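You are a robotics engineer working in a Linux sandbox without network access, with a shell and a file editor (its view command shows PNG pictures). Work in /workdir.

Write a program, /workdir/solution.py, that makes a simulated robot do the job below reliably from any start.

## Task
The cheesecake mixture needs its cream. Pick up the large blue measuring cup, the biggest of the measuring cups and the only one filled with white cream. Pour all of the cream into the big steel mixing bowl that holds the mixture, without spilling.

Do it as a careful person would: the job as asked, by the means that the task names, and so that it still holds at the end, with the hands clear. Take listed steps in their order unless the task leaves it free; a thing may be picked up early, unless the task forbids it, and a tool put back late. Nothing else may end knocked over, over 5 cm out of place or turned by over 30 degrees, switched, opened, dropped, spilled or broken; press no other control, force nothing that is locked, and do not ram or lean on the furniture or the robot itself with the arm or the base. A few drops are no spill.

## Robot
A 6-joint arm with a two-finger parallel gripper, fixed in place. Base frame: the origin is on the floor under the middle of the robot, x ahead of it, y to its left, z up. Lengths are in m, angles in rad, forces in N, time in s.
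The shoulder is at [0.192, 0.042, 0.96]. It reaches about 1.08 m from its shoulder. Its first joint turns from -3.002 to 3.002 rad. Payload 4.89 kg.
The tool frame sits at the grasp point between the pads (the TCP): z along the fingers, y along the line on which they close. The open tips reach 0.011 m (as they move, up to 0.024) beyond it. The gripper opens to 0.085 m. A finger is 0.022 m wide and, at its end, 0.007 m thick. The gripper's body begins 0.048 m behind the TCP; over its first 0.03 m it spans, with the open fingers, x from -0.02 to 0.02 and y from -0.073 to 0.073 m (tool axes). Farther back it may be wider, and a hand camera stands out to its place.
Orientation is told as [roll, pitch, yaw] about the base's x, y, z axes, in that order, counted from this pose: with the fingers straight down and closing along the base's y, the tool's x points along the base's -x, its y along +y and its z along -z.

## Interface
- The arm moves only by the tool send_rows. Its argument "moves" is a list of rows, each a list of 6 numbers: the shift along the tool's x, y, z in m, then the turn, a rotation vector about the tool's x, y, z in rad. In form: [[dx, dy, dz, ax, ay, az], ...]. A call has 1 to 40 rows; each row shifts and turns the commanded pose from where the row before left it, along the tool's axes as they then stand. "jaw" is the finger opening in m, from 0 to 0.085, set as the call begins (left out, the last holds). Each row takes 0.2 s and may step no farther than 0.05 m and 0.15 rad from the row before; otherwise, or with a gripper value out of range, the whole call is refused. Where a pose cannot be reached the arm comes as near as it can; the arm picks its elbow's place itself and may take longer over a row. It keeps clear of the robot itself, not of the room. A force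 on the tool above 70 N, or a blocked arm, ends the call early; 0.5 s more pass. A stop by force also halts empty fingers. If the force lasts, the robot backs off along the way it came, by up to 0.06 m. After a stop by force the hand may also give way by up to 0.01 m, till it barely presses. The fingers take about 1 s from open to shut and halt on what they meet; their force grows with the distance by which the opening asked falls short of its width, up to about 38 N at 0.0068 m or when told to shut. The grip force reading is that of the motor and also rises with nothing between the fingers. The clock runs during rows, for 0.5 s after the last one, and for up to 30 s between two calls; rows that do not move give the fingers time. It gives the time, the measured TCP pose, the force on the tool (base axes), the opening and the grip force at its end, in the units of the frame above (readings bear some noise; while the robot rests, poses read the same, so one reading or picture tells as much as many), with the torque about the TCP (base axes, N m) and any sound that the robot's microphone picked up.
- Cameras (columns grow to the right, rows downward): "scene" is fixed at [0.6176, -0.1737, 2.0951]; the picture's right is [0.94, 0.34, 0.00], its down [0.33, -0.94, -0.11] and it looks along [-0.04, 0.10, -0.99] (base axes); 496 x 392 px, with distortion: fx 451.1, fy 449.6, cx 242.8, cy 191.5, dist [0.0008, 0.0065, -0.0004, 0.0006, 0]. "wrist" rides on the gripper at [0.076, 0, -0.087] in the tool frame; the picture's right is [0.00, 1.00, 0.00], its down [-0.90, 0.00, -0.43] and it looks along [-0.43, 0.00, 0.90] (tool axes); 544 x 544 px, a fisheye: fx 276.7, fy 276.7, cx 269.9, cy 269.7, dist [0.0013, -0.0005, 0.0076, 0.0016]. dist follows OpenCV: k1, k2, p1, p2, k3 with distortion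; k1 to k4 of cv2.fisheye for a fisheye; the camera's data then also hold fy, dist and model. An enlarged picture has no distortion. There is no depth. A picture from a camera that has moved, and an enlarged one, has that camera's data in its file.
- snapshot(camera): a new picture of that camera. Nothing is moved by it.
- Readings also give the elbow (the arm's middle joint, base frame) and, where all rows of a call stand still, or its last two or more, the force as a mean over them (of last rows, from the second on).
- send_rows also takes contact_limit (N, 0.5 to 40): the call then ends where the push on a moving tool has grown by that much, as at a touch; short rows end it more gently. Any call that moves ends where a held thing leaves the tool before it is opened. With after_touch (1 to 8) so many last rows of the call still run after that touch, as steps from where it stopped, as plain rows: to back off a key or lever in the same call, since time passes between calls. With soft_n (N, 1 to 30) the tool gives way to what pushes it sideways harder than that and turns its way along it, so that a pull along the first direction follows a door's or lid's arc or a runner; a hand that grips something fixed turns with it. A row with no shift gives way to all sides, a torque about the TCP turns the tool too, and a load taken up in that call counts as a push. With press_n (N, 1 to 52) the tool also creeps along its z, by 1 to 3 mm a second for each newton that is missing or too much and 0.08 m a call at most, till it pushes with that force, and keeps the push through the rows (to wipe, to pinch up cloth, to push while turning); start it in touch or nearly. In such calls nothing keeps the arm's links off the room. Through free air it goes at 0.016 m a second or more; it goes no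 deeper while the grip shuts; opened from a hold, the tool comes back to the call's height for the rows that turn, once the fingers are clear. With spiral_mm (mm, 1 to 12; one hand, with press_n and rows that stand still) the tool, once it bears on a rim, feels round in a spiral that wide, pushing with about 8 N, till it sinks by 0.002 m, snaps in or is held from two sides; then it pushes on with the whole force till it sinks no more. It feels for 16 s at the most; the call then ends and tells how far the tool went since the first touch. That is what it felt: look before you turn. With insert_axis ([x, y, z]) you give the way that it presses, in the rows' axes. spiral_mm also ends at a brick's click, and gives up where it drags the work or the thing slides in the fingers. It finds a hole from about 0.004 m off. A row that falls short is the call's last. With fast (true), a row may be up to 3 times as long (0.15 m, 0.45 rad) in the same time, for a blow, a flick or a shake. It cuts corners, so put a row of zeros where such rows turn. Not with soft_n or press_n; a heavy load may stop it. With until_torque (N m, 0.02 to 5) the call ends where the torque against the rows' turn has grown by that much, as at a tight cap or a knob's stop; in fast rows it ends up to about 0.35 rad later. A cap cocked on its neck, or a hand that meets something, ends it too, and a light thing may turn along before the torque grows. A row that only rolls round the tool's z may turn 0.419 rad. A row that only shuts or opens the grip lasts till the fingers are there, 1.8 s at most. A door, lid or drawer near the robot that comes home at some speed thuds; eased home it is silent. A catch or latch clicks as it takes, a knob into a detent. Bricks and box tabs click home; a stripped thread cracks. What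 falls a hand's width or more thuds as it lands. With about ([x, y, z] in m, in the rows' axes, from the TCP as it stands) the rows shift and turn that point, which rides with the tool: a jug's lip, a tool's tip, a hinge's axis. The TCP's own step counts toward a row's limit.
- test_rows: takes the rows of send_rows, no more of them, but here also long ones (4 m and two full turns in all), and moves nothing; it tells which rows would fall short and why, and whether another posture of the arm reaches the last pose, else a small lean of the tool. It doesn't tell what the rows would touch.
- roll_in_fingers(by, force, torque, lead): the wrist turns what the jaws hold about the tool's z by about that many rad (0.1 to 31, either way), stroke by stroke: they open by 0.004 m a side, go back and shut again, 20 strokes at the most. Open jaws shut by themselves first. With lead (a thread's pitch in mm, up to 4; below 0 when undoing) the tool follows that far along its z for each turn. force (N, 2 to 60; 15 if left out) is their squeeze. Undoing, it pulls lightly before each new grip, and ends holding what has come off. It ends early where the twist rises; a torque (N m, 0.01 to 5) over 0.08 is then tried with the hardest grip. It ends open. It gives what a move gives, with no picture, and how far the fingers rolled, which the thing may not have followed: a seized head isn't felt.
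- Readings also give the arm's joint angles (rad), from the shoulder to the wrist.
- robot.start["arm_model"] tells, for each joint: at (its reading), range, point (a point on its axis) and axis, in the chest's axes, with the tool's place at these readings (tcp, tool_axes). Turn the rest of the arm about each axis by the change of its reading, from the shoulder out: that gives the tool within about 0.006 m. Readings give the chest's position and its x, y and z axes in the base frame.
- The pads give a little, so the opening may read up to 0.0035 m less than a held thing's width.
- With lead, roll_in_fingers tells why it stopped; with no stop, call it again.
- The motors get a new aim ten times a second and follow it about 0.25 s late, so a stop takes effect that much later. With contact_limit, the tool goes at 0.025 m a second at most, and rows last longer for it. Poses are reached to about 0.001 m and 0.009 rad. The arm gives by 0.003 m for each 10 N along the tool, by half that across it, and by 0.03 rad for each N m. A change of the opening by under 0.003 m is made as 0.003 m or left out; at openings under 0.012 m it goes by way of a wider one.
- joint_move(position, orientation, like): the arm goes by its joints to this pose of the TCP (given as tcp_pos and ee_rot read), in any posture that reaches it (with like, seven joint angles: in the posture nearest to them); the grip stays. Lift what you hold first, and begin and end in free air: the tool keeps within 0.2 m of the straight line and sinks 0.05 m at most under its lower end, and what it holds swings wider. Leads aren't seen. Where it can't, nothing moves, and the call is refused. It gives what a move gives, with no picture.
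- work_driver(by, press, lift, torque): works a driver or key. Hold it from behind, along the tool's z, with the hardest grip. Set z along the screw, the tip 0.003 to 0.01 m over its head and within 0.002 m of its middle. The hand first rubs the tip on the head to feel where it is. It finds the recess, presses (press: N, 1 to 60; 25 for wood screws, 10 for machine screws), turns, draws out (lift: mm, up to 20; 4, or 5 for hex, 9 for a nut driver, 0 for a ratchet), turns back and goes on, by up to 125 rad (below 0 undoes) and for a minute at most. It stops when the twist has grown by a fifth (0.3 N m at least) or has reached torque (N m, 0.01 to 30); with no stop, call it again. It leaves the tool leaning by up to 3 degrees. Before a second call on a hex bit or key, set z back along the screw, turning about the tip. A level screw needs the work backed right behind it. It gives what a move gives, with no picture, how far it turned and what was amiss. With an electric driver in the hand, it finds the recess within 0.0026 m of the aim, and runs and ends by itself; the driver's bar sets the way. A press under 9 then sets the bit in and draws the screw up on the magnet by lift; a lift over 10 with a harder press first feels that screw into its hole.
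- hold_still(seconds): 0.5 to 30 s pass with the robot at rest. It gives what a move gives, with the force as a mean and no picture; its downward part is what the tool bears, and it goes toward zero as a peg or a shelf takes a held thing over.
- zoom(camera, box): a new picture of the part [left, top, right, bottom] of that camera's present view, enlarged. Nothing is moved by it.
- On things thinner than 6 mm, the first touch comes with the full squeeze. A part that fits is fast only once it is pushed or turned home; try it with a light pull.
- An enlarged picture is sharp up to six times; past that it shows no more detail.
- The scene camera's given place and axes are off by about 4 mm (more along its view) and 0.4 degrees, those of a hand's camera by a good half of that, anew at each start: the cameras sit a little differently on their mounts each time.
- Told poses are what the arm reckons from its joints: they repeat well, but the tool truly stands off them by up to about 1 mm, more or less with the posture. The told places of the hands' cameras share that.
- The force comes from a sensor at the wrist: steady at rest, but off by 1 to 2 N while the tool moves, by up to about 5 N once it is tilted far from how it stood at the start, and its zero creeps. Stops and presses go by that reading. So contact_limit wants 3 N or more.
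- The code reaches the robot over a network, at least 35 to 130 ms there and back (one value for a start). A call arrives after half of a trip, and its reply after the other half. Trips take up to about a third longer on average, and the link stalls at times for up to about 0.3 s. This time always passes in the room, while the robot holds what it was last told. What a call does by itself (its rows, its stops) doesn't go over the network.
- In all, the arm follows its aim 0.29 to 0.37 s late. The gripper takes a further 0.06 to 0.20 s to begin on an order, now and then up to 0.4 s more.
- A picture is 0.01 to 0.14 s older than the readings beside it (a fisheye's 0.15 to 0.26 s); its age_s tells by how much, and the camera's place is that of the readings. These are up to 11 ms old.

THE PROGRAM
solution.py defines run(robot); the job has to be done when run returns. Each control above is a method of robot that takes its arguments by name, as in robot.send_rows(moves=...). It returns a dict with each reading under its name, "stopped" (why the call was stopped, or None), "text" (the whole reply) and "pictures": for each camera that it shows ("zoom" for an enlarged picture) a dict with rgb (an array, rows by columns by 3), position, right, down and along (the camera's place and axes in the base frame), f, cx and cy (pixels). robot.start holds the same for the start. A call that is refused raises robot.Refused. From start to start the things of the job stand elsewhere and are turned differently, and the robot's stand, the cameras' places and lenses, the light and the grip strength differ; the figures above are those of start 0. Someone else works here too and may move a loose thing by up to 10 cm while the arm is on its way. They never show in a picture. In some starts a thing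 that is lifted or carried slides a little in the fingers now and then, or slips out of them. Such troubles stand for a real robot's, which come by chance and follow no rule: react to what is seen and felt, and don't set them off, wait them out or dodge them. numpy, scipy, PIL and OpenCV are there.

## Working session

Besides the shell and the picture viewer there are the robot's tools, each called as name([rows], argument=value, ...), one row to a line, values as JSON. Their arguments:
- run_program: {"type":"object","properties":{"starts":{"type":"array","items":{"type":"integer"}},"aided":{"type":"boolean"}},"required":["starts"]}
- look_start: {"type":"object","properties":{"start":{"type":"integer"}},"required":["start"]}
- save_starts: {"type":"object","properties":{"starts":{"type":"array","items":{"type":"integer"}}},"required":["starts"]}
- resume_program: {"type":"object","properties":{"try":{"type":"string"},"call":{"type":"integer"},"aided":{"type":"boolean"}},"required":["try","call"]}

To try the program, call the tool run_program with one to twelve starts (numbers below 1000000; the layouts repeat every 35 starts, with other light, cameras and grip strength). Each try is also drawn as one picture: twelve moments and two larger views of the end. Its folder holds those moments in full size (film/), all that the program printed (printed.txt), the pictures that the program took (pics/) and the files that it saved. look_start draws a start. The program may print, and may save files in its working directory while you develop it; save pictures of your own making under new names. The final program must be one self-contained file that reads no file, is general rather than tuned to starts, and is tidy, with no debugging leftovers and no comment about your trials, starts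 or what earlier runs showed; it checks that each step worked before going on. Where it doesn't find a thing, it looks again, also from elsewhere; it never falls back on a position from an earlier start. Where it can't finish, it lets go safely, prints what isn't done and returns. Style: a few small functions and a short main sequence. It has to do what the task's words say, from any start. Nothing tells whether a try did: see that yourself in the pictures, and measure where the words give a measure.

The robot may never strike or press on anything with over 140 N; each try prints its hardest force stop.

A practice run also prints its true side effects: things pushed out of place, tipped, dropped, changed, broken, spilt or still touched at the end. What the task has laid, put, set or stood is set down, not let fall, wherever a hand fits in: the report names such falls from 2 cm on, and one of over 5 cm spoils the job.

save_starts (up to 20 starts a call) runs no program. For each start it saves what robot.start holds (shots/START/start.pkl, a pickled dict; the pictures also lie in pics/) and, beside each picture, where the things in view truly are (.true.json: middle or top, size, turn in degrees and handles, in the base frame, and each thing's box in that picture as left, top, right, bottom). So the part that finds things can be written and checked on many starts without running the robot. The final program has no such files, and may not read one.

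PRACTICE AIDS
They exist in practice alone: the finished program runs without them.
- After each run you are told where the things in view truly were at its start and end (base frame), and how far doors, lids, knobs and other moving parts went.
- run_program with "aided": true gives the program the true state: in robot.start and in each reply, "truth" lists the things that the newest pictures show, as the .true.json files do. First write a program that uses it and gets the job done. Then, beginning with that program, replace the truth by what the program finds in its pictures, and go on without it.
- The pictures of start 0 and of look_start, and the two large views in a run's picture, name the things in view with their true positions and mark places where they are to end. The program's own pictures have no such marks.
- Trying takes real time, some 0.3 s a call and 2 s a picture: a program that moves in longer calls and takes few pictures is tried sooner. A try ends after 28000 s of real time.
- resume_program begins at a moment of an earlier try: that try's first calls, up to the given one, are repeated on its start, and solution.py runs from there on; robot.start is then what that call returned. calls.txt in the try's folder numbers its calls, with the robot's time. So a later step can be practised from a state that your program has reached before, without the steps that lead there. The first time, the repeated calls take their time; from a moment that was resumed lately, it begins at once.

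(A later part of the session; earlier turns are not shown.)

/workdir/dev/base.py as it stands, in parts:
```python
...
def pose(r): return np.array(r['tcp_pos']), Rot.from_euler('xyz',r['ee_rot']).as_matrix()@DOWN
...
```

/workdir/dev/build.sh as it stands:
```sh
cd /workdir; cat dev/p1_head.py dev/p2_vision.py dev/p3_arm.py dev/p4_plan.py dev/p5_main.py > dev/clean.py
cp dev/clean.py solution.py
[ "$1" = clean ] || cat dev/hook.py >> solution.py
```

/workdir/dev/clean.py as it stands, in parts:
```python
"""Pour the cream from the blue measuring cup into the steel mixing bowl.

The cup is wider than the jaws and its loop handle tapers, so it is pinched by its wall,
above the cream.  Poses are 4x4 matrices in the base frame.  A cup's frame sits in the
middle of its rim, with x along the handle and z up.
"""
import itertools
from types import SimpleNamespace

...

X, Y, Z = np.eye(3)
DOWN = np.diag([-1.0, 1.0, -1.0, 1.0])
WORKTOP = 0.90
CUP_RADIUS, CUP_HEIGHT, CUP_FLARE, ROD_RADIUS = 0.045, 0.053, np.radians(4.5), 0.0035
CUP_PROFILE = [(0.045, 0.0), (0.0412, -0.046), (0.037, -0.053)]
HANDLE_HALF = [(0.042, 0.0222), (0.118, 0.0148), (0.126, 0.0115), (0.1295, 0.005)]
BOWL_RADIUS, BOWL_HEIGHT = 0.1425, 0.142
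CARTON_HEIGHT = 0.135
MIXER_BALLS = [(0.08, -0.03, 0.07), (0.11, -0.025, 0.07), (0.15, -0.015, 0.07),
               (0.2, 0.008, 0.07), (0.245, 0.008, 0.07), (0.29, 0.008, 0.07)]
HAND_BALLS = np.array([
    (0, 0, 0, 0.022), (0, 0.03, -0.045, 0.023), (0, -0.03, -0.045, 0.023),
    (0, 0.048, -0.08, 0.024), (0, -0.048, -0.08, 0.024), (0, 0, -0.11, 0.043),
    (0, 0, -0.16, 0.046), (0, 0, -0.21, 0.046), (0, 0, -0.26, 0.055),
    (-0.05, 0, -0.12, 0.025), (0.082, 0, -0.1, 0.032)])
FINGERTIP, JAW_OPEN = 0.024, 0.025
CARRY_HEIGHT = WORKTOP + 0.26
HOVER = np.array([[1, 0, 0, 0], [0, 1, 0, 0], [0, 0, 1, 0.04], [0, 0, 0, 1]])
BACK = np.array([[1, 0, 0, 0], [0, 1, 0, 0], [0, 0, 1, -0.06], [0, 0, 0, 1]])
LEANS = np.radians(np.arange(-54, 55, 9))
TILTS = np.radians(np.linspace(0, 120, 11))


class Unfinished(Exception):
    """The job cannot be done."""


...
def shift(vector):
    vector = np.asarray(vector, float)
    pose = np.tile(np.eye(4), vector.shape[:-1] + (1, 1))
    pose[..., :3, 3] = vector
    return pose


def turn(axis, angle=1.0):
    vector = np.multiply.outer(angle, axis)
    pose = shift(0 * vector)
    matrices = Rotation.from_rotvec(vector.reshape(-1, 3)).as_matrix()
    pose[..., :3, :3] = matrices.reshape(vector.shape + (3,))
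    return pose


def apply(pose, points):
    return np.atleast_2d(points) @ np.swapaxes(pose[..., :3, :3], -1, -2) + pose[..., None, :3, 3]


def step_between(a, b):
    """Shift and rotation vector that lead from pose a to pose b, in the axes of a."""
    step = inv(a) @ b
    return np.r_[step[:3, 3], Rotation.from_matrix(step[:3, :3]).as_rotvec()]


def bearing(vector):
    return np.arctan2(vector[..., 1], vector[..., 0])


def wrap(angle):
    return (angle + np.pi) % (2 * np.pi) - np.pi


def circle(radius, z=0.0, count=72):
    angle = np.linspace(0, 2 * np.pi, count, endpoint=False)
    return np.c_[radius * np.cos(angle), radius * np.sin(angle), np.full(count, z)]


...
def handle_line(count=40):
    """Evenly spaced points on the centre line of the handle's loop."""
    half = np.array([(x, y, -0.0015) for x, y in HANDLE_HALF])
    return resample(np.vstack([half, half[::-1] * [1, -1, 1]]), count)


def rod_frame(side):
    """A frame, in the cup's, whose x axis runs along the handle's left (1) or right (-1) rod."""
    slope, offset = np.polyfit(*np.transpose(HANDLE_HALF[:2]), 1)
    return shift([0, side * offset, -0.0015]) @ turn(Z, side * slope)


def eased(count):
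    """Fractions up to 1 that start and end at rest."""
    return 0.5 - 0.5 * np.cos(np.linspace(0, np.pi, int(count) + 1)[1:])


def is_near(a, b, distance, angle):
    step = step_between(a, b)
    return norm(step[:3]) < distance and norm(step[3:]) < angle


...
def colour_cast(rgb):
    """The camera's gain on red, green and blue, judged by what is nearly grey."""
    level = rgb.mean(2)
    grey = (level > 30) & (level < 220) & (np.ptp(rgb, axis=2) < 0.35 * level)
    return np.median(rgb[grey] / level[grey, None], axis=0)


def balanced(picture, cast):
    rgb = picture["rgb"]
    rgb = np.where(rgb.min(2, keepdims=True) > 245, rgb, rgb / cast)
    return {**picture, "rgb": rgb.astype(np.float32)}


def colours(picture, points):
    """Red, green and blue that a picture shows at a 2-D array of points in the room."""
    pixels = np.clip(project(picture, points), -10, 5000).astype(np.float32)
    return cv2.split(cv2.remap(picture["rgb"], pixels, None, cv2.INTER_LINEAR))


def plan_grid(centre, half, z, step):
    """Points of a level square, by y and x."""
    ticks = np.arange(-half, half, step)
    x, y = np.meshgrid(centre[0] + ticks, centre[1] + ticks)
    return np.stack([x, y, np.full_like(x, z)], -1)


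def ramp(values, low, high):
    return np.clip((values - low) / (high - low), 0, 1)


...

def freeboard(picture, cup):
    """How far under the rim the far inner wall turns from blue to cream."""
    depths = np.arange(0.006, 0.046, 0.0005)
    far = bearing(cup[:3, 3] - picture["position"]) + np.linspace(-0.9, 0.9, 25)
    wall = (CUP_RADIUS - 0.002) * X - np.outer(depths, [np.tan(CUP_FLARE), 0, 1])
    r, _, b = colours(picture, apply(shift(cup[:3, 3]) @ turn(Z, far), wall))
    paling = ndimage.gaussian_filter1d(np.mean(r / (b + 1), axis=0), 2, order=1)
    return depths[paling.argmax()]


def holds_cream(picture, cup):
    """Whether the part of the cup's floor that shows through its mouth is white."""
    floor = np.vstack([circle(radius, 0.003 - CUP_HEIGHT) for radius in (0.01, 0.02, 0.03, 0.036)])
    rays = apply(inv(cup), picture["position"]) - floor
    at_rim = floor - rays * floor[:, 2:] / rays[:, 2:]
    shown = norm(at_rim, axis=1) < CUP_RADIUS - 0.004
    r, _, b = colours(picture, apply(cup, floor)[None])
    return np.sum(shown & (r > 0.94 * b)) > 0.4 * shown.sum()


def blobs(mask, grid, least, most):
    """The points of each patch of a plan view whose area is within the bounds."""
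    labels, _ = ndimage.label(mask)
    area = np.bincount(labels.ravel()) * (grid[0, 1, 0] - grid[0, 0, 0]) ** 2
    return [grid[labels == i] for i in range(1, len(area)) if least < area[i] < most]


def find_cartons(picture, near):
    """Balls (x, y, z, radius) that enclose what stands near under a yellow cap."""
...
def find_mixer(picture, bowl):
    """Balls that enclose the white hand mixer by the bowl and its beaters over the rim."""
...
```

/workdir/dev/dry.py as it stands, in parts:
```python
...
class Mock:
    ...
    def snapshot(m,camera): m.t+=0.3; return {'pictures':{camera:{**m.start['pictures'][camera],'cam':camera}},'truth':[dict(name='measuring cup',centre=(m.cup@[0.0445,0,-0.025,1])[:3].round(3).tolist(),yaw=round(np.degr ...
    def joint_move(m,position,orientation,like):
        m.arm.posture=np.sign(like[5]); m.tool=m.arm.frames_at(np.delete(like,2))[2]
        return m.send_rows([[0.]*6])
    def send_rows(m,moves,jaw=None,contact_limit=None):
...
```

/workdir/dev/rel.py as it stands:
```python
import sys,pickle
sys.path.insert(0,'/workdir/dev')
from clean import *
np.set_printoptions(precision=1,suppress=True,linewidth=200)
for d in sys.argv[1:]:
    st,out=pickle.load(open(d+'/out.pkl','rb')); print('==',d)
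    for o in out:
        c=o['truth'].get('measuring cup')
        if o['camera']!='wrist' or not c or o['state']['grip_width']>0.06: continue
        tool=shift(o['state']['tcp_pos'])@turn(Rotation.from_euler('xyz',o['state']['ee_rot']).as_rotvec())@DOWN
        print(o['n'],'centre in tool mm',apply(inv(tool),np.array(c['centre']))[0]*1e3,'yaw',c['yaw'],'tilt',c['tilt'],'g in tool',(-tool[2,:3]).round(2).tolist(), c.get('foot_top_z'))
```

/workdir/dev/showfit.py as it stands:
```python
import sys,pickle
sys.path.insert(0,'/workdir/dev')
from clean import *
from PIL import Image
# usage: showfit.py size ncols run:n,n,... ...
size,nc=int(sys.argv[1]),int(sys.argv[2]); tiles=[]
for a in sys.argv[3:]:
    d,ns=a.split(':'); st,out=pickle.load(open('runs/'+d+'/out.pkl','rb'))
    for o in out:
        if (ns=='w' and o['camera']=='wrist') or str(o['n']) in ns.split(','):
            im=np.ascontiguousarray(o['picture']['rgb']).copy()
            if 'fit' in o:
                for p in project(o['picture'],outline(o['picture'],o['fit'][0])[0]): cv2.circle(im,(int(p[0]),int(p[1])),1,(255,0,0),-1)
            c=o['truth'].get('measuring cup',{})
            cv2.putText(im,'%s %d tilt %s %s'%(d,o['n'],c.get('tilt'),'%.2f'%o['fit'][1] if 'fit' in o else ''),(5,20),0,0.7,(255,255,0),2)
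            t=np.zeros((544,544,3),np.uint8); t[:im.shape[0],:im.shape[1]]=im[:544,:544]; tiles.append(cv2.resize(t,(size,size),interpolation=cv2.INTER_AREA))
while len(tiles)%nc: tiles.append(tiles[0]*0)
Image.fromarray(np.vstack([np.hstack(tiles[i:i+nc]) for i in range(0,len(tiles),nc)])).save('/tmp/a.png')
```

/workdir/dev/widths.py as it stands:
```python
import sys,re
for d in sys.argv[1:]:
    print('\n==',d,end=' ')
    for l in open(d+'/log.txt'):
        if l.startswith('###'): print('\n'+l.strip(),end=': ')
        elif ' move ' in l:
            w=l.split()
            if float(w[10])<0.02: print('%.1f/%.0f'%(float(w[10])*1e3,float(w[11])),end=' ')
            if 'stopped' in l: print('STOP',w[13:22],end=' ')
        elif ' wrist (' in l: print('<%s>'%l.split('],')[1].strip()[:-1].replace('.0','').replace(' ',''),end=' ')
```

```bash
cd /workdir; python3 dev/widths.py runs/015* | sed "s/STOP \[[^]]*\]/STOP/g"; echo; grep -hE "^(phi|True|False)|stopped" runs/015*/log.txt | cut -c1-170; python3 dev/rel.py runs/015* | sed 's/ centre in tool mm//; s/ g in tool.*//; s/yaw.*tilt//' | tr '\n' ' '; python3 dev/showfit.py 330 4 015_start22:7,9,11,13,15,17,19,21 015_start31:9,13,17,19
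```

```text
== runs/015_start22 
### cycle 0: <-141,0> <-141,0> <-140,4> 6.6/38 <-140,11> 6.6/37 <-143,2> 6.6/38 <-143,2> 6.6/38 <-126,2> 6.6/37 <-143,2> 6.6/38 <-143,2> 6.6/38 
### cycle 1: <-143,0> <-143,0> <-142,4> 6.6/38 <-142,11> 6.6/38 <-143,1> 6.6/38 <-143,1> 6.6/38 <-125,1> 6.6/38 <-143,2> 6.6/38 <-143,2> 6.6/38 
### cycle 2: <-143,0> <-143,0> <-142,4> 6.6/38 <-141,11> 6.6/38 <-142,2> 6.6/37 <-142,1> 6.6/37 <-126,2> 6.6/37 <-143,2> 6.6/38 <-143,1> 6.6/38 
== runs/015_start31 
### cycle 0: <163,0> <163,0> <166,6> 6.8/30 <166,11> 6.8/30 <165,1> 6.8/30 <165,1> 6.8/30 <-178,1> 6.8/30 <165,1> 6.8/30 <162,3> 6.8/30 STOP 
### cycle 1: <164,0> <165,0> <169,5> 6.8/30 <169,11> 6.8/30 <168,1> 6.8/29 <168,2> 6.8/30 <-175,2> 5.9/28 <167,0> 5.9/29 <167,0> 5.9/29 STOP 
### cycle 2: <167,0> <167,0> <171,5> 6.8/30 <170,11> 6.8/30 <170,1> 6.8/30 <170,1> 6.8/29 <-173,1> 6.8/30 <169,1> 6.8/30 <168,3> 6.8/30 STOP 
True [-0.721, 0.0, 0.0, 1.602, 1.011, -0.499, 0.005] [-0.7207  0.0001  1.6022  1.011  -0.4971  0.0065]
phi -80.0 0.8483014699942522
True [-0.838, 0.0, 0.0, 1.599, 1.002, -0.496, 0.003] [-0.8373  0.0005  1.5992  1.0016 -0.4965  0.0022]
phi -50.0 0.3081596495799388
24 move 8 45.2 [0.7908, -0.2653, 0.976] [-0.9, -6.7, -3.9] 0.0068 29.8 {'stopped': "stopped in row 8: the force on the tool changed by as much as was asked; the commanded
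47 move 8 79.0 [0.7872, -0.2745, 0.9769] [-0.7, -5.8, -3.6] 0.0059 29.1 {'stopped': "stopped in row 8: the force on the tool changed by as much as was asked; the commande
70 move 8 113.6 [0.7798, -0.2823, 0.9756] [-0.7, -5.7, -3.2] 0.0068 29.9 {'stopped': "stopped in row 8: the force on the tool changed by as much as was asked; the command
== runs/015_start22 7 [ 32.6 -20.6  71.7]  0 9 [ 32.6 -20.8  11.3]  0 11 [ 31.  -32.    7.2]  4 13 [ 31.2 -23.2   7. ]  11 15 [ 29.6 -24.3   7.8]  2 17 [ 30.  -24.5   8.6]  2 19 [ 30.  -24.6   8.2]  2 21 [ 30.2 -24.    8.4]  2 23 [ 30.3 -24.3   8.1]  2 30 [ 32.9 -21.1  71.5]  0 32 [ 33.2 -21.1  11.5]  0 34 [ 30.5 -32.1   7.5]  4 36 [ 30.8 -23.1   8.3]  11 38 [ 30.8 -24.    7.6]  1 40 [ 30.1 -23.4   7. ]  1 42 [ 30.1 -24.1   7.1]  1 44 [ 29.9 -23.9   8. ]  2 46 [ 29.4 -23.7   7.7]  2 53 [ 33.1 -20.8  70.6]  0 55 [ 33.3 -20.9  10.7]  0 57 [ 29.6 -32.1   7.6]  4 59 [ 30.  -23.2   7.2]  11 61 [ 30.2 -23.5   7.8]  2 63 [ 30.  -23.4   7. ]  1 65 [ 30.  -23.9   7.3]  2 67 [ 29.9 -24.3   7.4]  2 69 [ 29.5 -24.6   7.7]  1 == runs/015_start31 7 [ 41.2 -12.3  93.1]  0 9 [ 40.  -11.2  33.6]  0 11 [ 37.2 -27.1  33.5]  6 13 [ 36.4 -21.   34.6]  11 15 [ 35.8 -24.   33.6]  1 17 [ 36. -24.  34.]  1 19 [ 35.4 -24.4  33.7]  1 21 [ 36.1 -24.1  33.7]  1 23 [ 33.7 -25.2  34.7]  3 30 [ 39.8 -12.   92.5]  0 32 [ 40.5 -12.9  33.2]  0 34 [ 35.1 -27.5  33.4]  5 36 [ 35.5 -20.4  33.4]  11 38 [ 34.2 -23.9  32.3]  1 40 [ 34.1 -24.8  32.8]  2 42 [ 33.9 -25.5  32.6]  2 44 [ 31.1 -23.5  33.6]  0 46 [ 30.1 -23.8  34. ]  0 53 [ 39.7 -12.   93. ]  0 55 [ 40.2 -11.8  33.3]  0 57 [ 35.6 -27.3  33.2]  5 59 [ 35.9 -20.1  33.5]  11 61 [ 34.8 -24.2  33.1]  1 63 [ 34.2 -24.2  32.5]  1 65 [ 34.7 -23.8  32.6]  1 67 [ 34.2 -25.1  32.7]  1 69 [ 32.1 -25.7  33.1]  3 
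```

View /tmp/a.png

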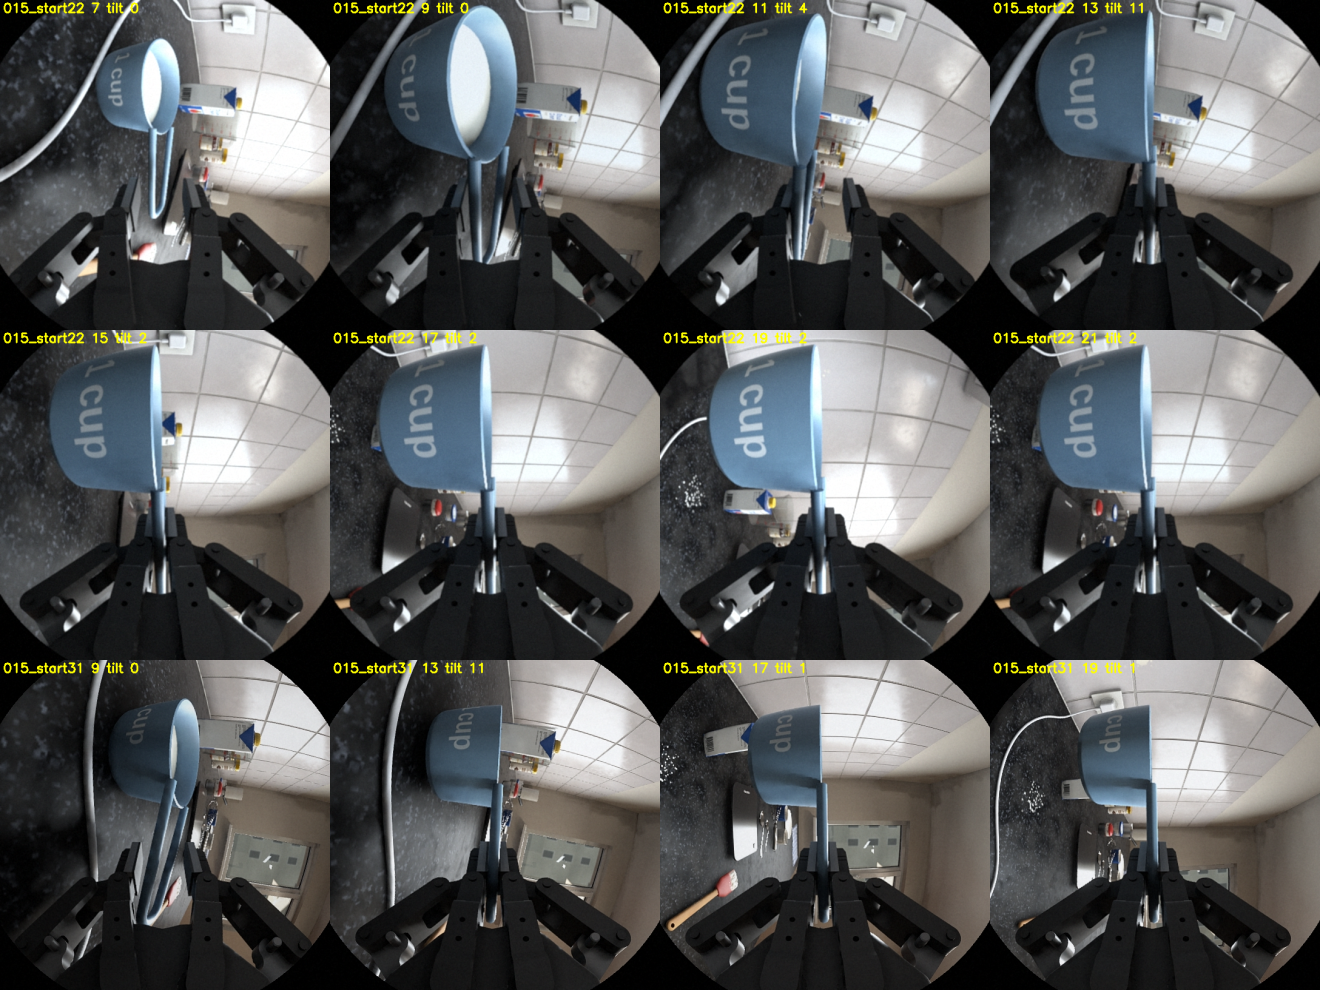

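```bash
cd /workdir; python3 - <<'EOF'
s=open('dev/p1_head.py').read()
a=s.index('import itertools'); b=s.index('X, Y, Z = np.eye(3)'); c=s.index('class Unfinished')
s='''"""Pour the cream from the blue measuring cup into the steel mixing bowl.

The cup is wider than the jaws, so a level hand takes it by the handle: one finger under
it to bear the weight, the other on top.  A cup whose handle faces away is first turned
by its rim.  Poses are 4x4 matrices in the base frame.  The cup's frame sits in the middle
of its rim, with x along the handle and z up; a grip is the tool's pose in that frame.
"""
'''+s[a:b]+'''X, Y, Z = np.eye(3)
DOWN = np.diag([-1.0, 1.0, -1.0, 1.0])

WORKTOP = 0.90
CUP_RADIUS, CUP_HEIGHT, CUP_FLARE, ROD_RADIUS = 0.045, 0.053, np.radians(4.5), 0.0035
CUP_PROFILE = [(0.045, 0.0), (0.0412, -0.046), (0.037, -0.053)]  # radius, z
HANDLE_HALF = [(0.042, 0.0222), (0.118, 0.0148), (0.126, 0.0115), (0.1295, 0.005)]  # x, y
BOWL_RADIUS, BOWL_HEIGHT, CARTON_HEIGHT = 0.1425, 0.142, 0.135
MIXER_BALLS = [  # distance from the bowl's middle, height over its rim, radius
    (0.08, -0.03, 0.07), (0.11, -0.025, 0.07), (0.15, -0.015, 0.07),
    (0.2, 0.008, 0.07), (0.245, 0.008, 0.07), (0.29, 0.008, 0.07)]
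HAND_BALLS = np.array([  # x, y, z in the tool's frame, radius
    (0, 0, 0, 0.022), (0, 0.03, -0.04, 0.023), (0, -0.03, -0.04, 0.023),
    (0, 0.045, -0.075, 0.024), (0, -0.045, -0.075, 0.024), (0, 0, -0.11, 0.043),
    (0, 0, -0.16, 0.046), (0, 0, -0.21, 0.046), (0, 0, -0.27, 0.06),
    (-0.05, 0, -0.12, 0.025), (0.082, 0, -0.1, 0.032)])

FINGERTIP, JAW_OPEN, RUN_UP = 0.024, 0.036, 0.075
CARRY_HEIGHT = WORKTOP + 0.26
ENTRY_PITCH, LIFT_TILT = np.radians(22), np.radians(12)
TILTS = np.radians(np.linspace(0, 120, 11))


'''+s[c:]
a=s.index('def rod_frame'); b=s.index('def eased')
s=s[:a]+s[b:]
s=s.replace('''def apply(pose, points):''','''def turn_about(point, axis, angle=1.0):
    return shift(point) @ turn(axis, angle) @ shift(-point)


def apply(pose, points):''')
open('dev/p1_head.py','w').write(s)
EOF
cat > dev/p3_arm.py <<'EOF'
# ---------------------------------------------------------------- the arm

class Posture:
    """The arm's kinematics with the wrist bent to one side (1) or to the other (-1)."""

    def __init__(self, start, sign):
        model = start["arm_model"]
        point, axis = np.array(model["point"]), np.array(model["axis"])
        self.sign, self.base = sign, point[0] + start["chest position"]
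        self.upper = norm(np.cross(point[3] - point[1], axis[1]))
        self.fore = norm(np.cross(point[4] - point[3], axis[1]))
        self.side = (point[5] - point[0]) @ axis[1]
        self.wrist = abs((point[6] - point[5]) @ axis[5])
        self.hand = (model["tcp"] - point[5]) @ axis[6]
        self.limits = np.delete(model["range"], 2, axis=0).T

    def joints_for(self, tool):
        """Joint angles for tool poses; the elbow comes out straight where they are too far."""
        centre = tool[..., :3, 3] - self.hand * tool[..., :3, 2] - self.base
        out = np.sqrt(np.maximum(np.sum(centre[..., :2] ** 2, -1) - self.side ** 2, 0))
        pan = bearing(centre) - np.arctan2(self.side, out)
        fingers = (turn(Z, -pan) @ tool)[..., :3, 2]
        pitch = np.arctan2(-self.sign * fingers[..., 0], -self.sign * fingers[..., 2])
        sweep = self.sign * np.arccos(np.clip(fingers[..., 1], -1, 1))
        out, up = out - self.wrist * np.cos(pitch), centre[..., 2] + self.wrist * np.sin(pitch)
        bend = (out ** 2 + up ** 2 - self.upper ** 2 - self.fore ** 2) / (2 * self.upper * self.fore)
        elbow = np.arccos(np.clip(bend, -1, 1))
        lift = np.arctan2(out, up) - np.angle(self.upper + self.fore * np.exp(1j * elbow))
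        flange = turn(Z, pan) @ turn(Y, pitch) @ turn(X, np.pi / 2 - sweep) @ DOWN
        roll = bearing((inv(flange) @ tool)[..., :3, 0])
        return np.stack([pan, lift, elbow, lift + elbow - pitch, sweep, roll], -1)

    def frames_at(self, joints):
        """Frames of the elbow, of the forearm's end and of the tool."""
        pan, lift, elbow, nod, sweep, roll = np.moveaxis(joints, -1, 0)
        middle = shift(self.base) @ turn(Z, pan) @ turn(Y, lift) @ shift(self.upper * Z)
        end = middle @ turn(Y, elbow) @ shift(self.fore * Z) @ turn(Y, -nod)
        flange = end @ shift([self.wrist, self.side, 0]) @ turn(X, np.pi / 2 - sweep)
        return middle, end, flange @ DOWN @ turn(Z, roll) @ shift(self.hand * Z)

    def shape_at(self, tool):
        """Centres and radii of balls that enclose the hand, the forearm and the wrist."""
        middle, end, _ = self.frames_at(self.joints_for(tool))
        forearm = np.linspace(middle[..., :3, 3], end[..., :3, 3], 7, axis=-2)
        parts = [apply(tool, HAND_BALLS[:, :3]), forearm, apply(end, self.side * Y)]
        return np.concatenate(parts, -2), np.r_[HAND_BALLS[:, 3], 0.07, [0.045] * 5, 0.055, 0.06]

    def slack(self, tool):
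        """Room (rad) that poses leave to joint stops, singular postures and the arm itself."""
        joints = self.joints_for(tool)
        stops = np.minimum(joints - self.limits[0], self.limits[1] - joints).min(-1)
        singular = np.minimum(joints[..., 2] - 0.2, 1.2 - abs(abs(joints[..., 4]) - np.pi / 2))
        centres, radii = self.shape_at(tool)
        n = len(HAND_BALLS)
        gaps = norm(centres[..., :n, None, :] - centres[..., None, n:-1, :], axis=-1)
        own = (gaps - radii[:n, None] - radii[n:-1]).min((-1, -2))
        return np.minimum(np.minimum(stops, singular), 15 * (own - 0.005))


class Arm:
    """Takes pictures and moves along lists of poses; each move tells whether it arrived."""

    def __init__(self, robot):
        self.robot, self.state = robot, robot.start
        self.hanging, self.level = Posture(robot.start, 1), Posture(robot.start, -1)
        self.base, self.home = self.level.base, self.tool
        self.casts = {camera: colour_cast(picture["rgb"])
                      for camera, picture in robot.start["pictures"].items()}

    @property
    def tool(self):
        rotation = Rotation.from_euler("xyz", self.state["ee_rot"]).as_rotvec()
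        return shift(self.state["tcp_pos"]) @ turn(rotation) @ DOWN

    @property
    def holding(self):
        return 0.0015 < self.state["grip_width"] < 0.012

    def look(self, camera):
        picture = self.robot.snapshot(camera=camera)["pictures"][camera]
        return balanced(picture, self.casts[camera])

    def follow(self, poses, rest=1, **options):
        rows = [step_between(a, b).tolist() for a, b in zip([self.tool, *poses], poses)]
        rows += [[0.0] * 6] * rest
        for first in range(0, len(rows), 40):
            self.state = self.robot.send_rows(moves=rows[first:first + 40], **options)
            if self.state["stopped"]:
                return False
        return not len(poses) or is_near(self.tool, poses[-1], 0.006, 0.05)

    def line_to(self, goal, pace=0.025, **options):
        return self.follow(path(self.tool, goal, pace), **options)

    def swing_to(self, goal, posture, **options):
        """Go by evenly turning joints, which keeps them off their stops."""
        if self.state["joint angles"][5] * posture.sign < 0 and not self.turn_wrist_over(posture):
            return False
        start, end = posture.joints_for(np.array([self.tool, goal]))
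        for count in itertools.count(6, 2):
            poses = posture.frames_at(start + np.outer(eased(count), end - start))[2]
            if all(is_near(a, b, 0.045, 0.14) for a, b in zip(poses, poses[1:])):
                return self.follow(poses, **options)

    def turn_wrist_over(self, posture):
        """Change to the other posture, high up and near the robot."""
        before, after = (np.array([-0.7, 0, 1.45, 0.85, sweep * posture.sign, 0]) for sweep in (-0.5, 0.5))
        other = self.hanging if posture is self.level else self.level
        if self.swing_to(other.frames_at(before)[2], other):
            goal = posture.frames_at(after)[2] @ DOWN
            self.state = self.robot.joint_move(
                position=goal[:3, 3].tolist(), like=np.insert(after, 2, 0).tolist(),
                orientation=Rotation.from_matrix(goal[:3, :3]).as_euler("xyz").tolist())
        return self.state["joint angles"][5] * posture.sign > 0


EOF
python3 - <<'EOF'
s=open('/workdir/dev/p1_head.py').read()
s=s.replace('''def is_near(''','''def path(start, end, pace=0.02):
    """Poses straight from start to end, a mean step of less than pace apart."""
    step = step_between(start, end)
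    part = eased(min(38, 5 + max(norm(step[:3]), 0.28 * norm(step[3:])) / pace))
    return start @ shift(np.outer(part, step[:3])) @ turn(step[3:], part)


def is_near(''')
open('/workdir/dev/p1_head.py','w').write(s)
EOF
cat > dev/p4_plan.py <<'EOF'
# ---------------------------------------------------------------- planning

def headroom(room, shape, margin):
    """How far a set of balls may sink before it meets the worktop or nears an obstacle."""
    centres, radii = shape
    rim = np.c_[circle(BOWL_RADIUS - 0.005, -0.01, 48) + room.bowl, np.full(48, 0.012)]
    balls = np.array([*rim, *room.mixer, *room.cartons, *room.touched])
    apart = sum((centres[..., None, i] - balls[:, i]) ** 2 for i in (0, 1))
    reach = (radii[:, None] + balls[:, 3] + margin) ** 2 - apart
    floor = np.where(reach > 0, balls[:, 2] + np.sqrt(abs(reach)), 0).max(-1)
    return (centres[..., 2] - np.maximum(floor, WORKTOP + radii)).min(-1)


def cup_shape(cups):
    points = np.vstack([circle(*ring, count=16) for ring in CUP_PROFILE[::2]] + [handle_line(12)])
    return apply(cups, points), np.full(len(points), ROD_RADIUS)


def effort(room, posture, tools):
    """What it costs to pass through tool poses (first axis); infinite where that is unsafe."""
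    slack, shape = posture.slack(tools).min(0), posture.shape_at(tools)
    cost = np.where(slack < 0.06, np.inf, 3 * np.maximum(0, 0.45 - slack))
    for margin, penalty in ((0.04, 0.3), (0.025, 1), (0.012, np.inf)):
        cost = cost + np.where(headroom(room, shape, margin).min(0) < 0, penalty, 0)
    return cost


def raised(arm, pose):
    """A pose at carrying height, drawn in where the arm would be stretched."""
    out = (pose[:3, 3] - arm.base) * [1, 1, 0]
    return shift((CARRY_HEIGHT - pose[2, 3]) * Z - out * max(0, 0.6 - 0.51 / norm(out))) @ pose


def handle_grip(angle):
    """A level hand at an angle to the handle, the pads on its far rod, the camera by the cup."""
    side, x = np.sign(angle), 0.075 + 0.012 * np.cos(angle) ** 2
    far_rod = [x, -side * np.interp(x, *np.transpose(HANDLE_HALF)), -0.0015]
    return (shift(far_rod) @ turn(Z, angle) @ turn(Y, -np.pi / 2) @ turn(Z, side * np.pi / 2)
            @ shift(-0.016 * Z))


def rim_grip(around, lean, side):
    """A hanging hand with the cup's wall between its fingertips, above the cream."""
    wall = turn(Z, around) @ shift([CUP_RADIUS - 0.001, 0, -0.005]) @ turn(Y, CUP_FLARE)
    beyond = (0.012 - 0.011 * abs(np.sin(lean))) / np.cos(lean)
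    return wall @ turn(X, lean) @ turn(Z, side) @ DOWN @ shift((beyond - FINGERTIP) * Z)


def way_in(grip):
    """Tool poses, in the standing cup's frame: clear of it, around it, and where the jaws shut.

    A level hand would meet the worktop, so it comes in sloping and tips the cup a little.
    """
    entry = shut = grip
    if grip[2, 2] > -0.3:
        entry = turn_about(grip[:3, 3], np.cross(Z, grip[:3, 2]), ENTRY_PITCH) @ grip
        away = turn(Z, bearing(-apply(grip, -0.075 * Z)[0]))[:3, 0]
        foot = CUP_PROFILE[-1][0] * away - CUP_HEIGHT * Z
        shut = turn_about(foot, np.cross(Z, away), LIFT_TILT) @ grip
    return np.array([entry @ shift(-RUN_UP * Z), entry, shut])


def pick_costs(arm, room, cup):
    """The grips on the handle of a standing cup, and what each costs."""
    angles = np.radians([*range(-85, -34, 10), *range(35, 86, 10)])
    grips = np.array([handle_grip(angle) for angle in angles])
    ways = cup @ np.stack([way_in(grip) for grip in grips], 1)
    tools = np.array([*ways, raised(arm, cup) @ grips])
    return grips, effort(room, arm.level, tools) + 2 * (abs(angles) - 1.2) ** 2


def pour_path(arm, room, pour, tilts=TILTS):
    """Cup poses that tip it about its lip, from carrying height down to as low as is free."""
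    from_beaters = room.bowl - room.mixer[0][:3] if room.mixer else np.zeros(3)
    aim = room.bowl + 0.4 * from_beaters * [1, 1, 0]
    spout = shift(aim) @ turn(Z, pour.heading) @ shift(-0.012 * X)
    from_lip = shift(-CUP_RADIUS * X) @ turn(Z, -pour.lip)
    cups = spout @ turn(Y, TILTS) @ from_lip
    rise = -np.minimum(headroom(room, cup_shape(cups), 0.027),
                       headroom(room, arm.level.shape_at(cups @ pour.grip), 0.027))
    rise = ndimage.uniform_filter1d(ndimage.maximum_filter1d(np.maximum(rise, 0), 3), 3)
    rise += max(0, CARRY_HEIGHT - aim[2] - rise[0]) * ramp(TILTS, 0.7, 0)
    return shift(np.outer(np.interp(tilts, TILTS, rise), Z)) @ spout @ turn(Y, tilts) @ from_lip


def best_pour(arm, room, start, grip):
    """The easiest, lowest way to carry the cup from start and tip it by a roll of the hand."""
    best = SimpleNamespace(cost=np.inf)
    for aside, heading in np.radians(list(itertools.product((0, -20, 20), range(0, 360, 15)))):
        pour = SimpleNamespace(grip=grip, lip=bearing(grip[:3, 0]) + aside, heading=heading)
        cups = pour_path(arm, room, pour)
        fall = apply(cups[3:] @ turn(Z, pour.lip), CUP_RADIUS * X)[..., 2].mean() - room.bowl[2]
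        pour.cost = 20 * fall + 0.3 * norm(step_between(start, cups[0])[3:]) + 0.4 * abs(aside)
        if pour.cost < best.cost:
            cups = np.concatenate([path(start, cups[0])[::2], cups])
            pour.cost += effort(room, arm.level, cups @ grip)
            if pour.cost < best.cost and headroom(room, cup_shape(cups), 0.015).min() > 0:
                best = pour
    return best


def best_grip(arm, room):
    """The grip on the handle that best serves the picking up and the pour, if there is one."""
    grips, costs = pick_costs(arm, room, room.cup)
    choices = [(costs[i] + best_pour(arm, room, raised(arm, room.cup), grips[i]).cost, i)
               for i in costs.argsort()[:4] if costs[i] < 2.5]
    cost, i = min(choices, default=(np.inf, 0))
    return grips[i] if np.isfinite(cost) else None


def handy_places(arm, room, picture):
    """Poses near the cup's, on bare worktop, at which its handle can be taken; with their costs."""
    middle = room.cup[:3, 3]
    inward = turn(Z, bearing(arm.base - middle) + np.array([0, -0.5, 0.5]))[:, :3, 0]
    for draw in [0 * X, *(0.05 * inward), *(0.1 * inward), *(0.16 * inward)]:
        clutter = clutter_at(picture, middle + draw, room.cup)
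        for angle in np.radians(range(-120, 121, 20)):
            place = shift(draw) @ room.cup @ turn(Z, angle)
            cost = pick_costs(arm, room, place)[1].min()
            if cost < 1.2:
                yield 1.5 * cost + 0.3 * abs(angle) + 6 * norm(draw) + 30 * clutter, place


def best_turn(arm, room, picture):
    """A handier pose for the cup, and the grip on its rim that takes it there."""
    choices = np.radians(list(itertools.product(range(75, 286, 15), range(-54, 55, 9), (-90, 90))))
    grips = np.array([rim_grip(*choice) for choice in choices])
    least, best = np.inf, None
    for cost, place in sorted(handy_places(arm, room, picture), key=lambda pair: pair[0]):
        cups = shift(0.005 * Z) @ path(room.cup, place, 0.2)
        if cost > least or headroom(room, cup_shape(cups[1:]), 0.005).min() < 0:
            continue
        tools = np.array([raised(arm, room.cup), room.cup, *cups, raised(arm, place)])[:, None] @ grips
        costs = cost + effort(room, arm.hanging, tools) + 1.5 * choices[:, 1] ** 2
        costs[np.ptp(arm.hanging.joints_for(tools)[..., 5], axis=0) > np.pi] = np.inf
        if costs.min() < least:
            least, best = costs.min(), (place, grips[costs.argmin()])
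    if best is None:
        raise Unfinished("there is no safe way to take the cup")
    return best


EOF
python3 - <<'EOF'
s=open('/workdir/dev/p2_vision.py').read()
a=s.index('def freeboard'); b=s.index('def holds_cream')
s=s[:a]+s[b:]
s=s.replace('''def blobs(''','''def clutter_at(picture, place, cup):
    """The share of a cup's footprint at a place that shows something other than dark worktop."""
    spot = plan_grid(place, CUP_RADIUS + 0.005, WORKTOP, 0.002)
    eye = picture["position"]
    at_rim = spot + (eye - spot) * CUP_HEIGHT / (eye[2] - WORKTOP)
    hidden = np.min([norm((points - cup[:3, 3])[..., :2], axis=2) for points in (spot, at_rim)], 0)
    bright = colours(picture, spot)[1] > 120
    return np.mean(bright & (hidden > CUP_RADIUS + 0.004))


def blobs(''')
open('/workdir/dev/p2_vision.py','w').write(s)
EOF
cat > dev/t2.py <<'EOF'
import sys,time; sys.path.insert(0,'dev')
from data import *
from clean import *
NS=SimpleNamespace
D=lambda a: round(float(np.degrees(a)))
for i in (map(int,sys.argv[1:]) if len(sys.argv)>1 else range(35)):
    s,c,y,B=start(i); t=time.time()
    arm=Arm(NS(start=s)); p=balanced(s['pictures']['scene'],arm.casts['scene'])
    room=NS(bowl=B,mixer=find_mixer(p,B),cartons=find_cartons(p,c),touched=[],cup=shift(c)@turn(Z,y))
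    print(i,'r%.2f %d'%(norm((c-arm.base)[:2]),D(wrap(y-bearing(c-arm.base)))),end=' ')
    g=best_grip(arm,room)
    if g is None:
        try: place,rg=best_turn(arm,room,p)
        except Unfinished: print('NONE'); continue
        st=step_between(room.cup,place); print('TURN %d d%.2f lean %d'%(D(st[5]),norm(st[:3]),D(np.arccos(-rg[2,2]))),end=' ')
        room.cup=place; g=best_grip(arm,room)
        if g is None: print('NONE2'); continue
    P=best_pour(arm,room,raised(arm,room.cup),g); cups=pour_path(arm,room,P); gs,cs=pick_costs(arm,room,room.cup)
    fall = apply(cups @ turn(Z, P.lip), CUP_RADIUS * X)[:,0, 2] - room.bowl[2]
    print('phi',D(bearing(-g[:3,2])),'c%.1f+%.1f'%(cs[abs(gs-g).sum((1,2)).argmin()],P.cost),'fall',(fall[3::3]*100).round().astype(int),'head',D(P.heading),'turn',D(wrap(P.heading-P.lip-bearing(room.cup[:3,0]))),'%.0fs'%(time.time()-t))
EOF
sh dev/build.sh clean; python3 dev/t2.py
```

```text
0 r0.79 33 TURN 60 d0.00 lean 5 NONE2
1 r0.95 -169 TURN 20 d0.00 lean 27 phi -65 c0.0+3.3 fall [7 6 6] head 135 turn 74 4s
2 r0.75 -64 TURN -40 d0.05 lean 5 phi -75 c0.0+3.0 fall [7 6 6] head 135 turn 40 3s
3 r0.80 26 TURN 60 d0.00 lean 5 NONE2
4 r0.91 16 TURN 60 d0.16 lean 27 NONE2
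5 r0.83 -53 TURN -40 d0.05 lean 10 phi -65 c0.6+3.0 fall [7 6 6] head 135 turn 16 2s
6 r0.86 84 TURN 0 d0.05 lean 19 NONE2
7 r0.92 -104 TURN 0 d0.00 lean 27 NONE2
8 r0.79 75 TURN 0 d0.10 lean 5 phi 75 c0.0+3.0 fall [10  7  4] head 315 turn 69 2s
9 r0.86 68 TURN 20 d0.00 lean 19 NONE2
10 r0.84 155 TURN -20 d0.00 lean 19 NONE2
11 r0.88 46 TURN 40 d0.00 lean 27 NONE2
12 r0.87 29 TURN 60 d0.00 lean 27 NONE2
13 r0.88 -121 phi -65 c0.0+3.1 fall [7 6 6] head 135 turn 43 1s
14 r0.90 -176 TURN 20 d0.00 lean 19 NONE2
15 r0.91 -148 TURN 20 d0.00 lean 27 phi -75 c0.0+3.1 fall [7 6 6] head 135 turn 59 4s
16 r0.88 14 TURN 80 d0.16 lean 27 NONE2
17 r0.83 158 TURN -20 d0.00 lean 10 NONE2
18 r0.84 -23 TURN -60 d0.00 lean 19 NONE2
19 r0.82 6 TURN 80 d0.00 lean 19 NONE2
20 r0.94 22 TURN 60 d0.16 lean 27 NONE2
21 r0.94 -162 TURN 20 d0.10 lean 27 NONE2
22 r0.83 -128 phi -65 c0.0+3.2 fall [7 6 6] head 135 turn 51 1s
23 r0.88 23 TURN 80 d0.05 lean 27 NONE2
24 r0.91 163 TURN -40 d0.00 lean 27 phi 75 c0.0+2.7 fall [10  7  4] head 315 turn 20 5s
25 r1.00 9 TURN 60 d0.16 lean 36 NONE2
26 r0.82 107 TURN 0 d0.00 lean 10 NONE2
27 r0.87 -144 TURN 0 d0.00 lean 19 NONE2
28 r1.00 -142 TURN 0 d0.00 lean 36 NONE2
29 r1.00 1 TURN 80 d0.16 lean 36 NONE2
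30 r0.85 28 TURN 60 d0.00 lean 19 NONE2
31 r0.86 -178 TURN 40 d0.00 lean 19 NONE2
32 r0.86 78 TURN 20 d0.05 lean 19 NONE2
33 r0.87 37 TURN 40 d0.00 lean 19 NONE2
34 r0.94 -162 TURN 20 d0.00 lean 27 NONE2
```

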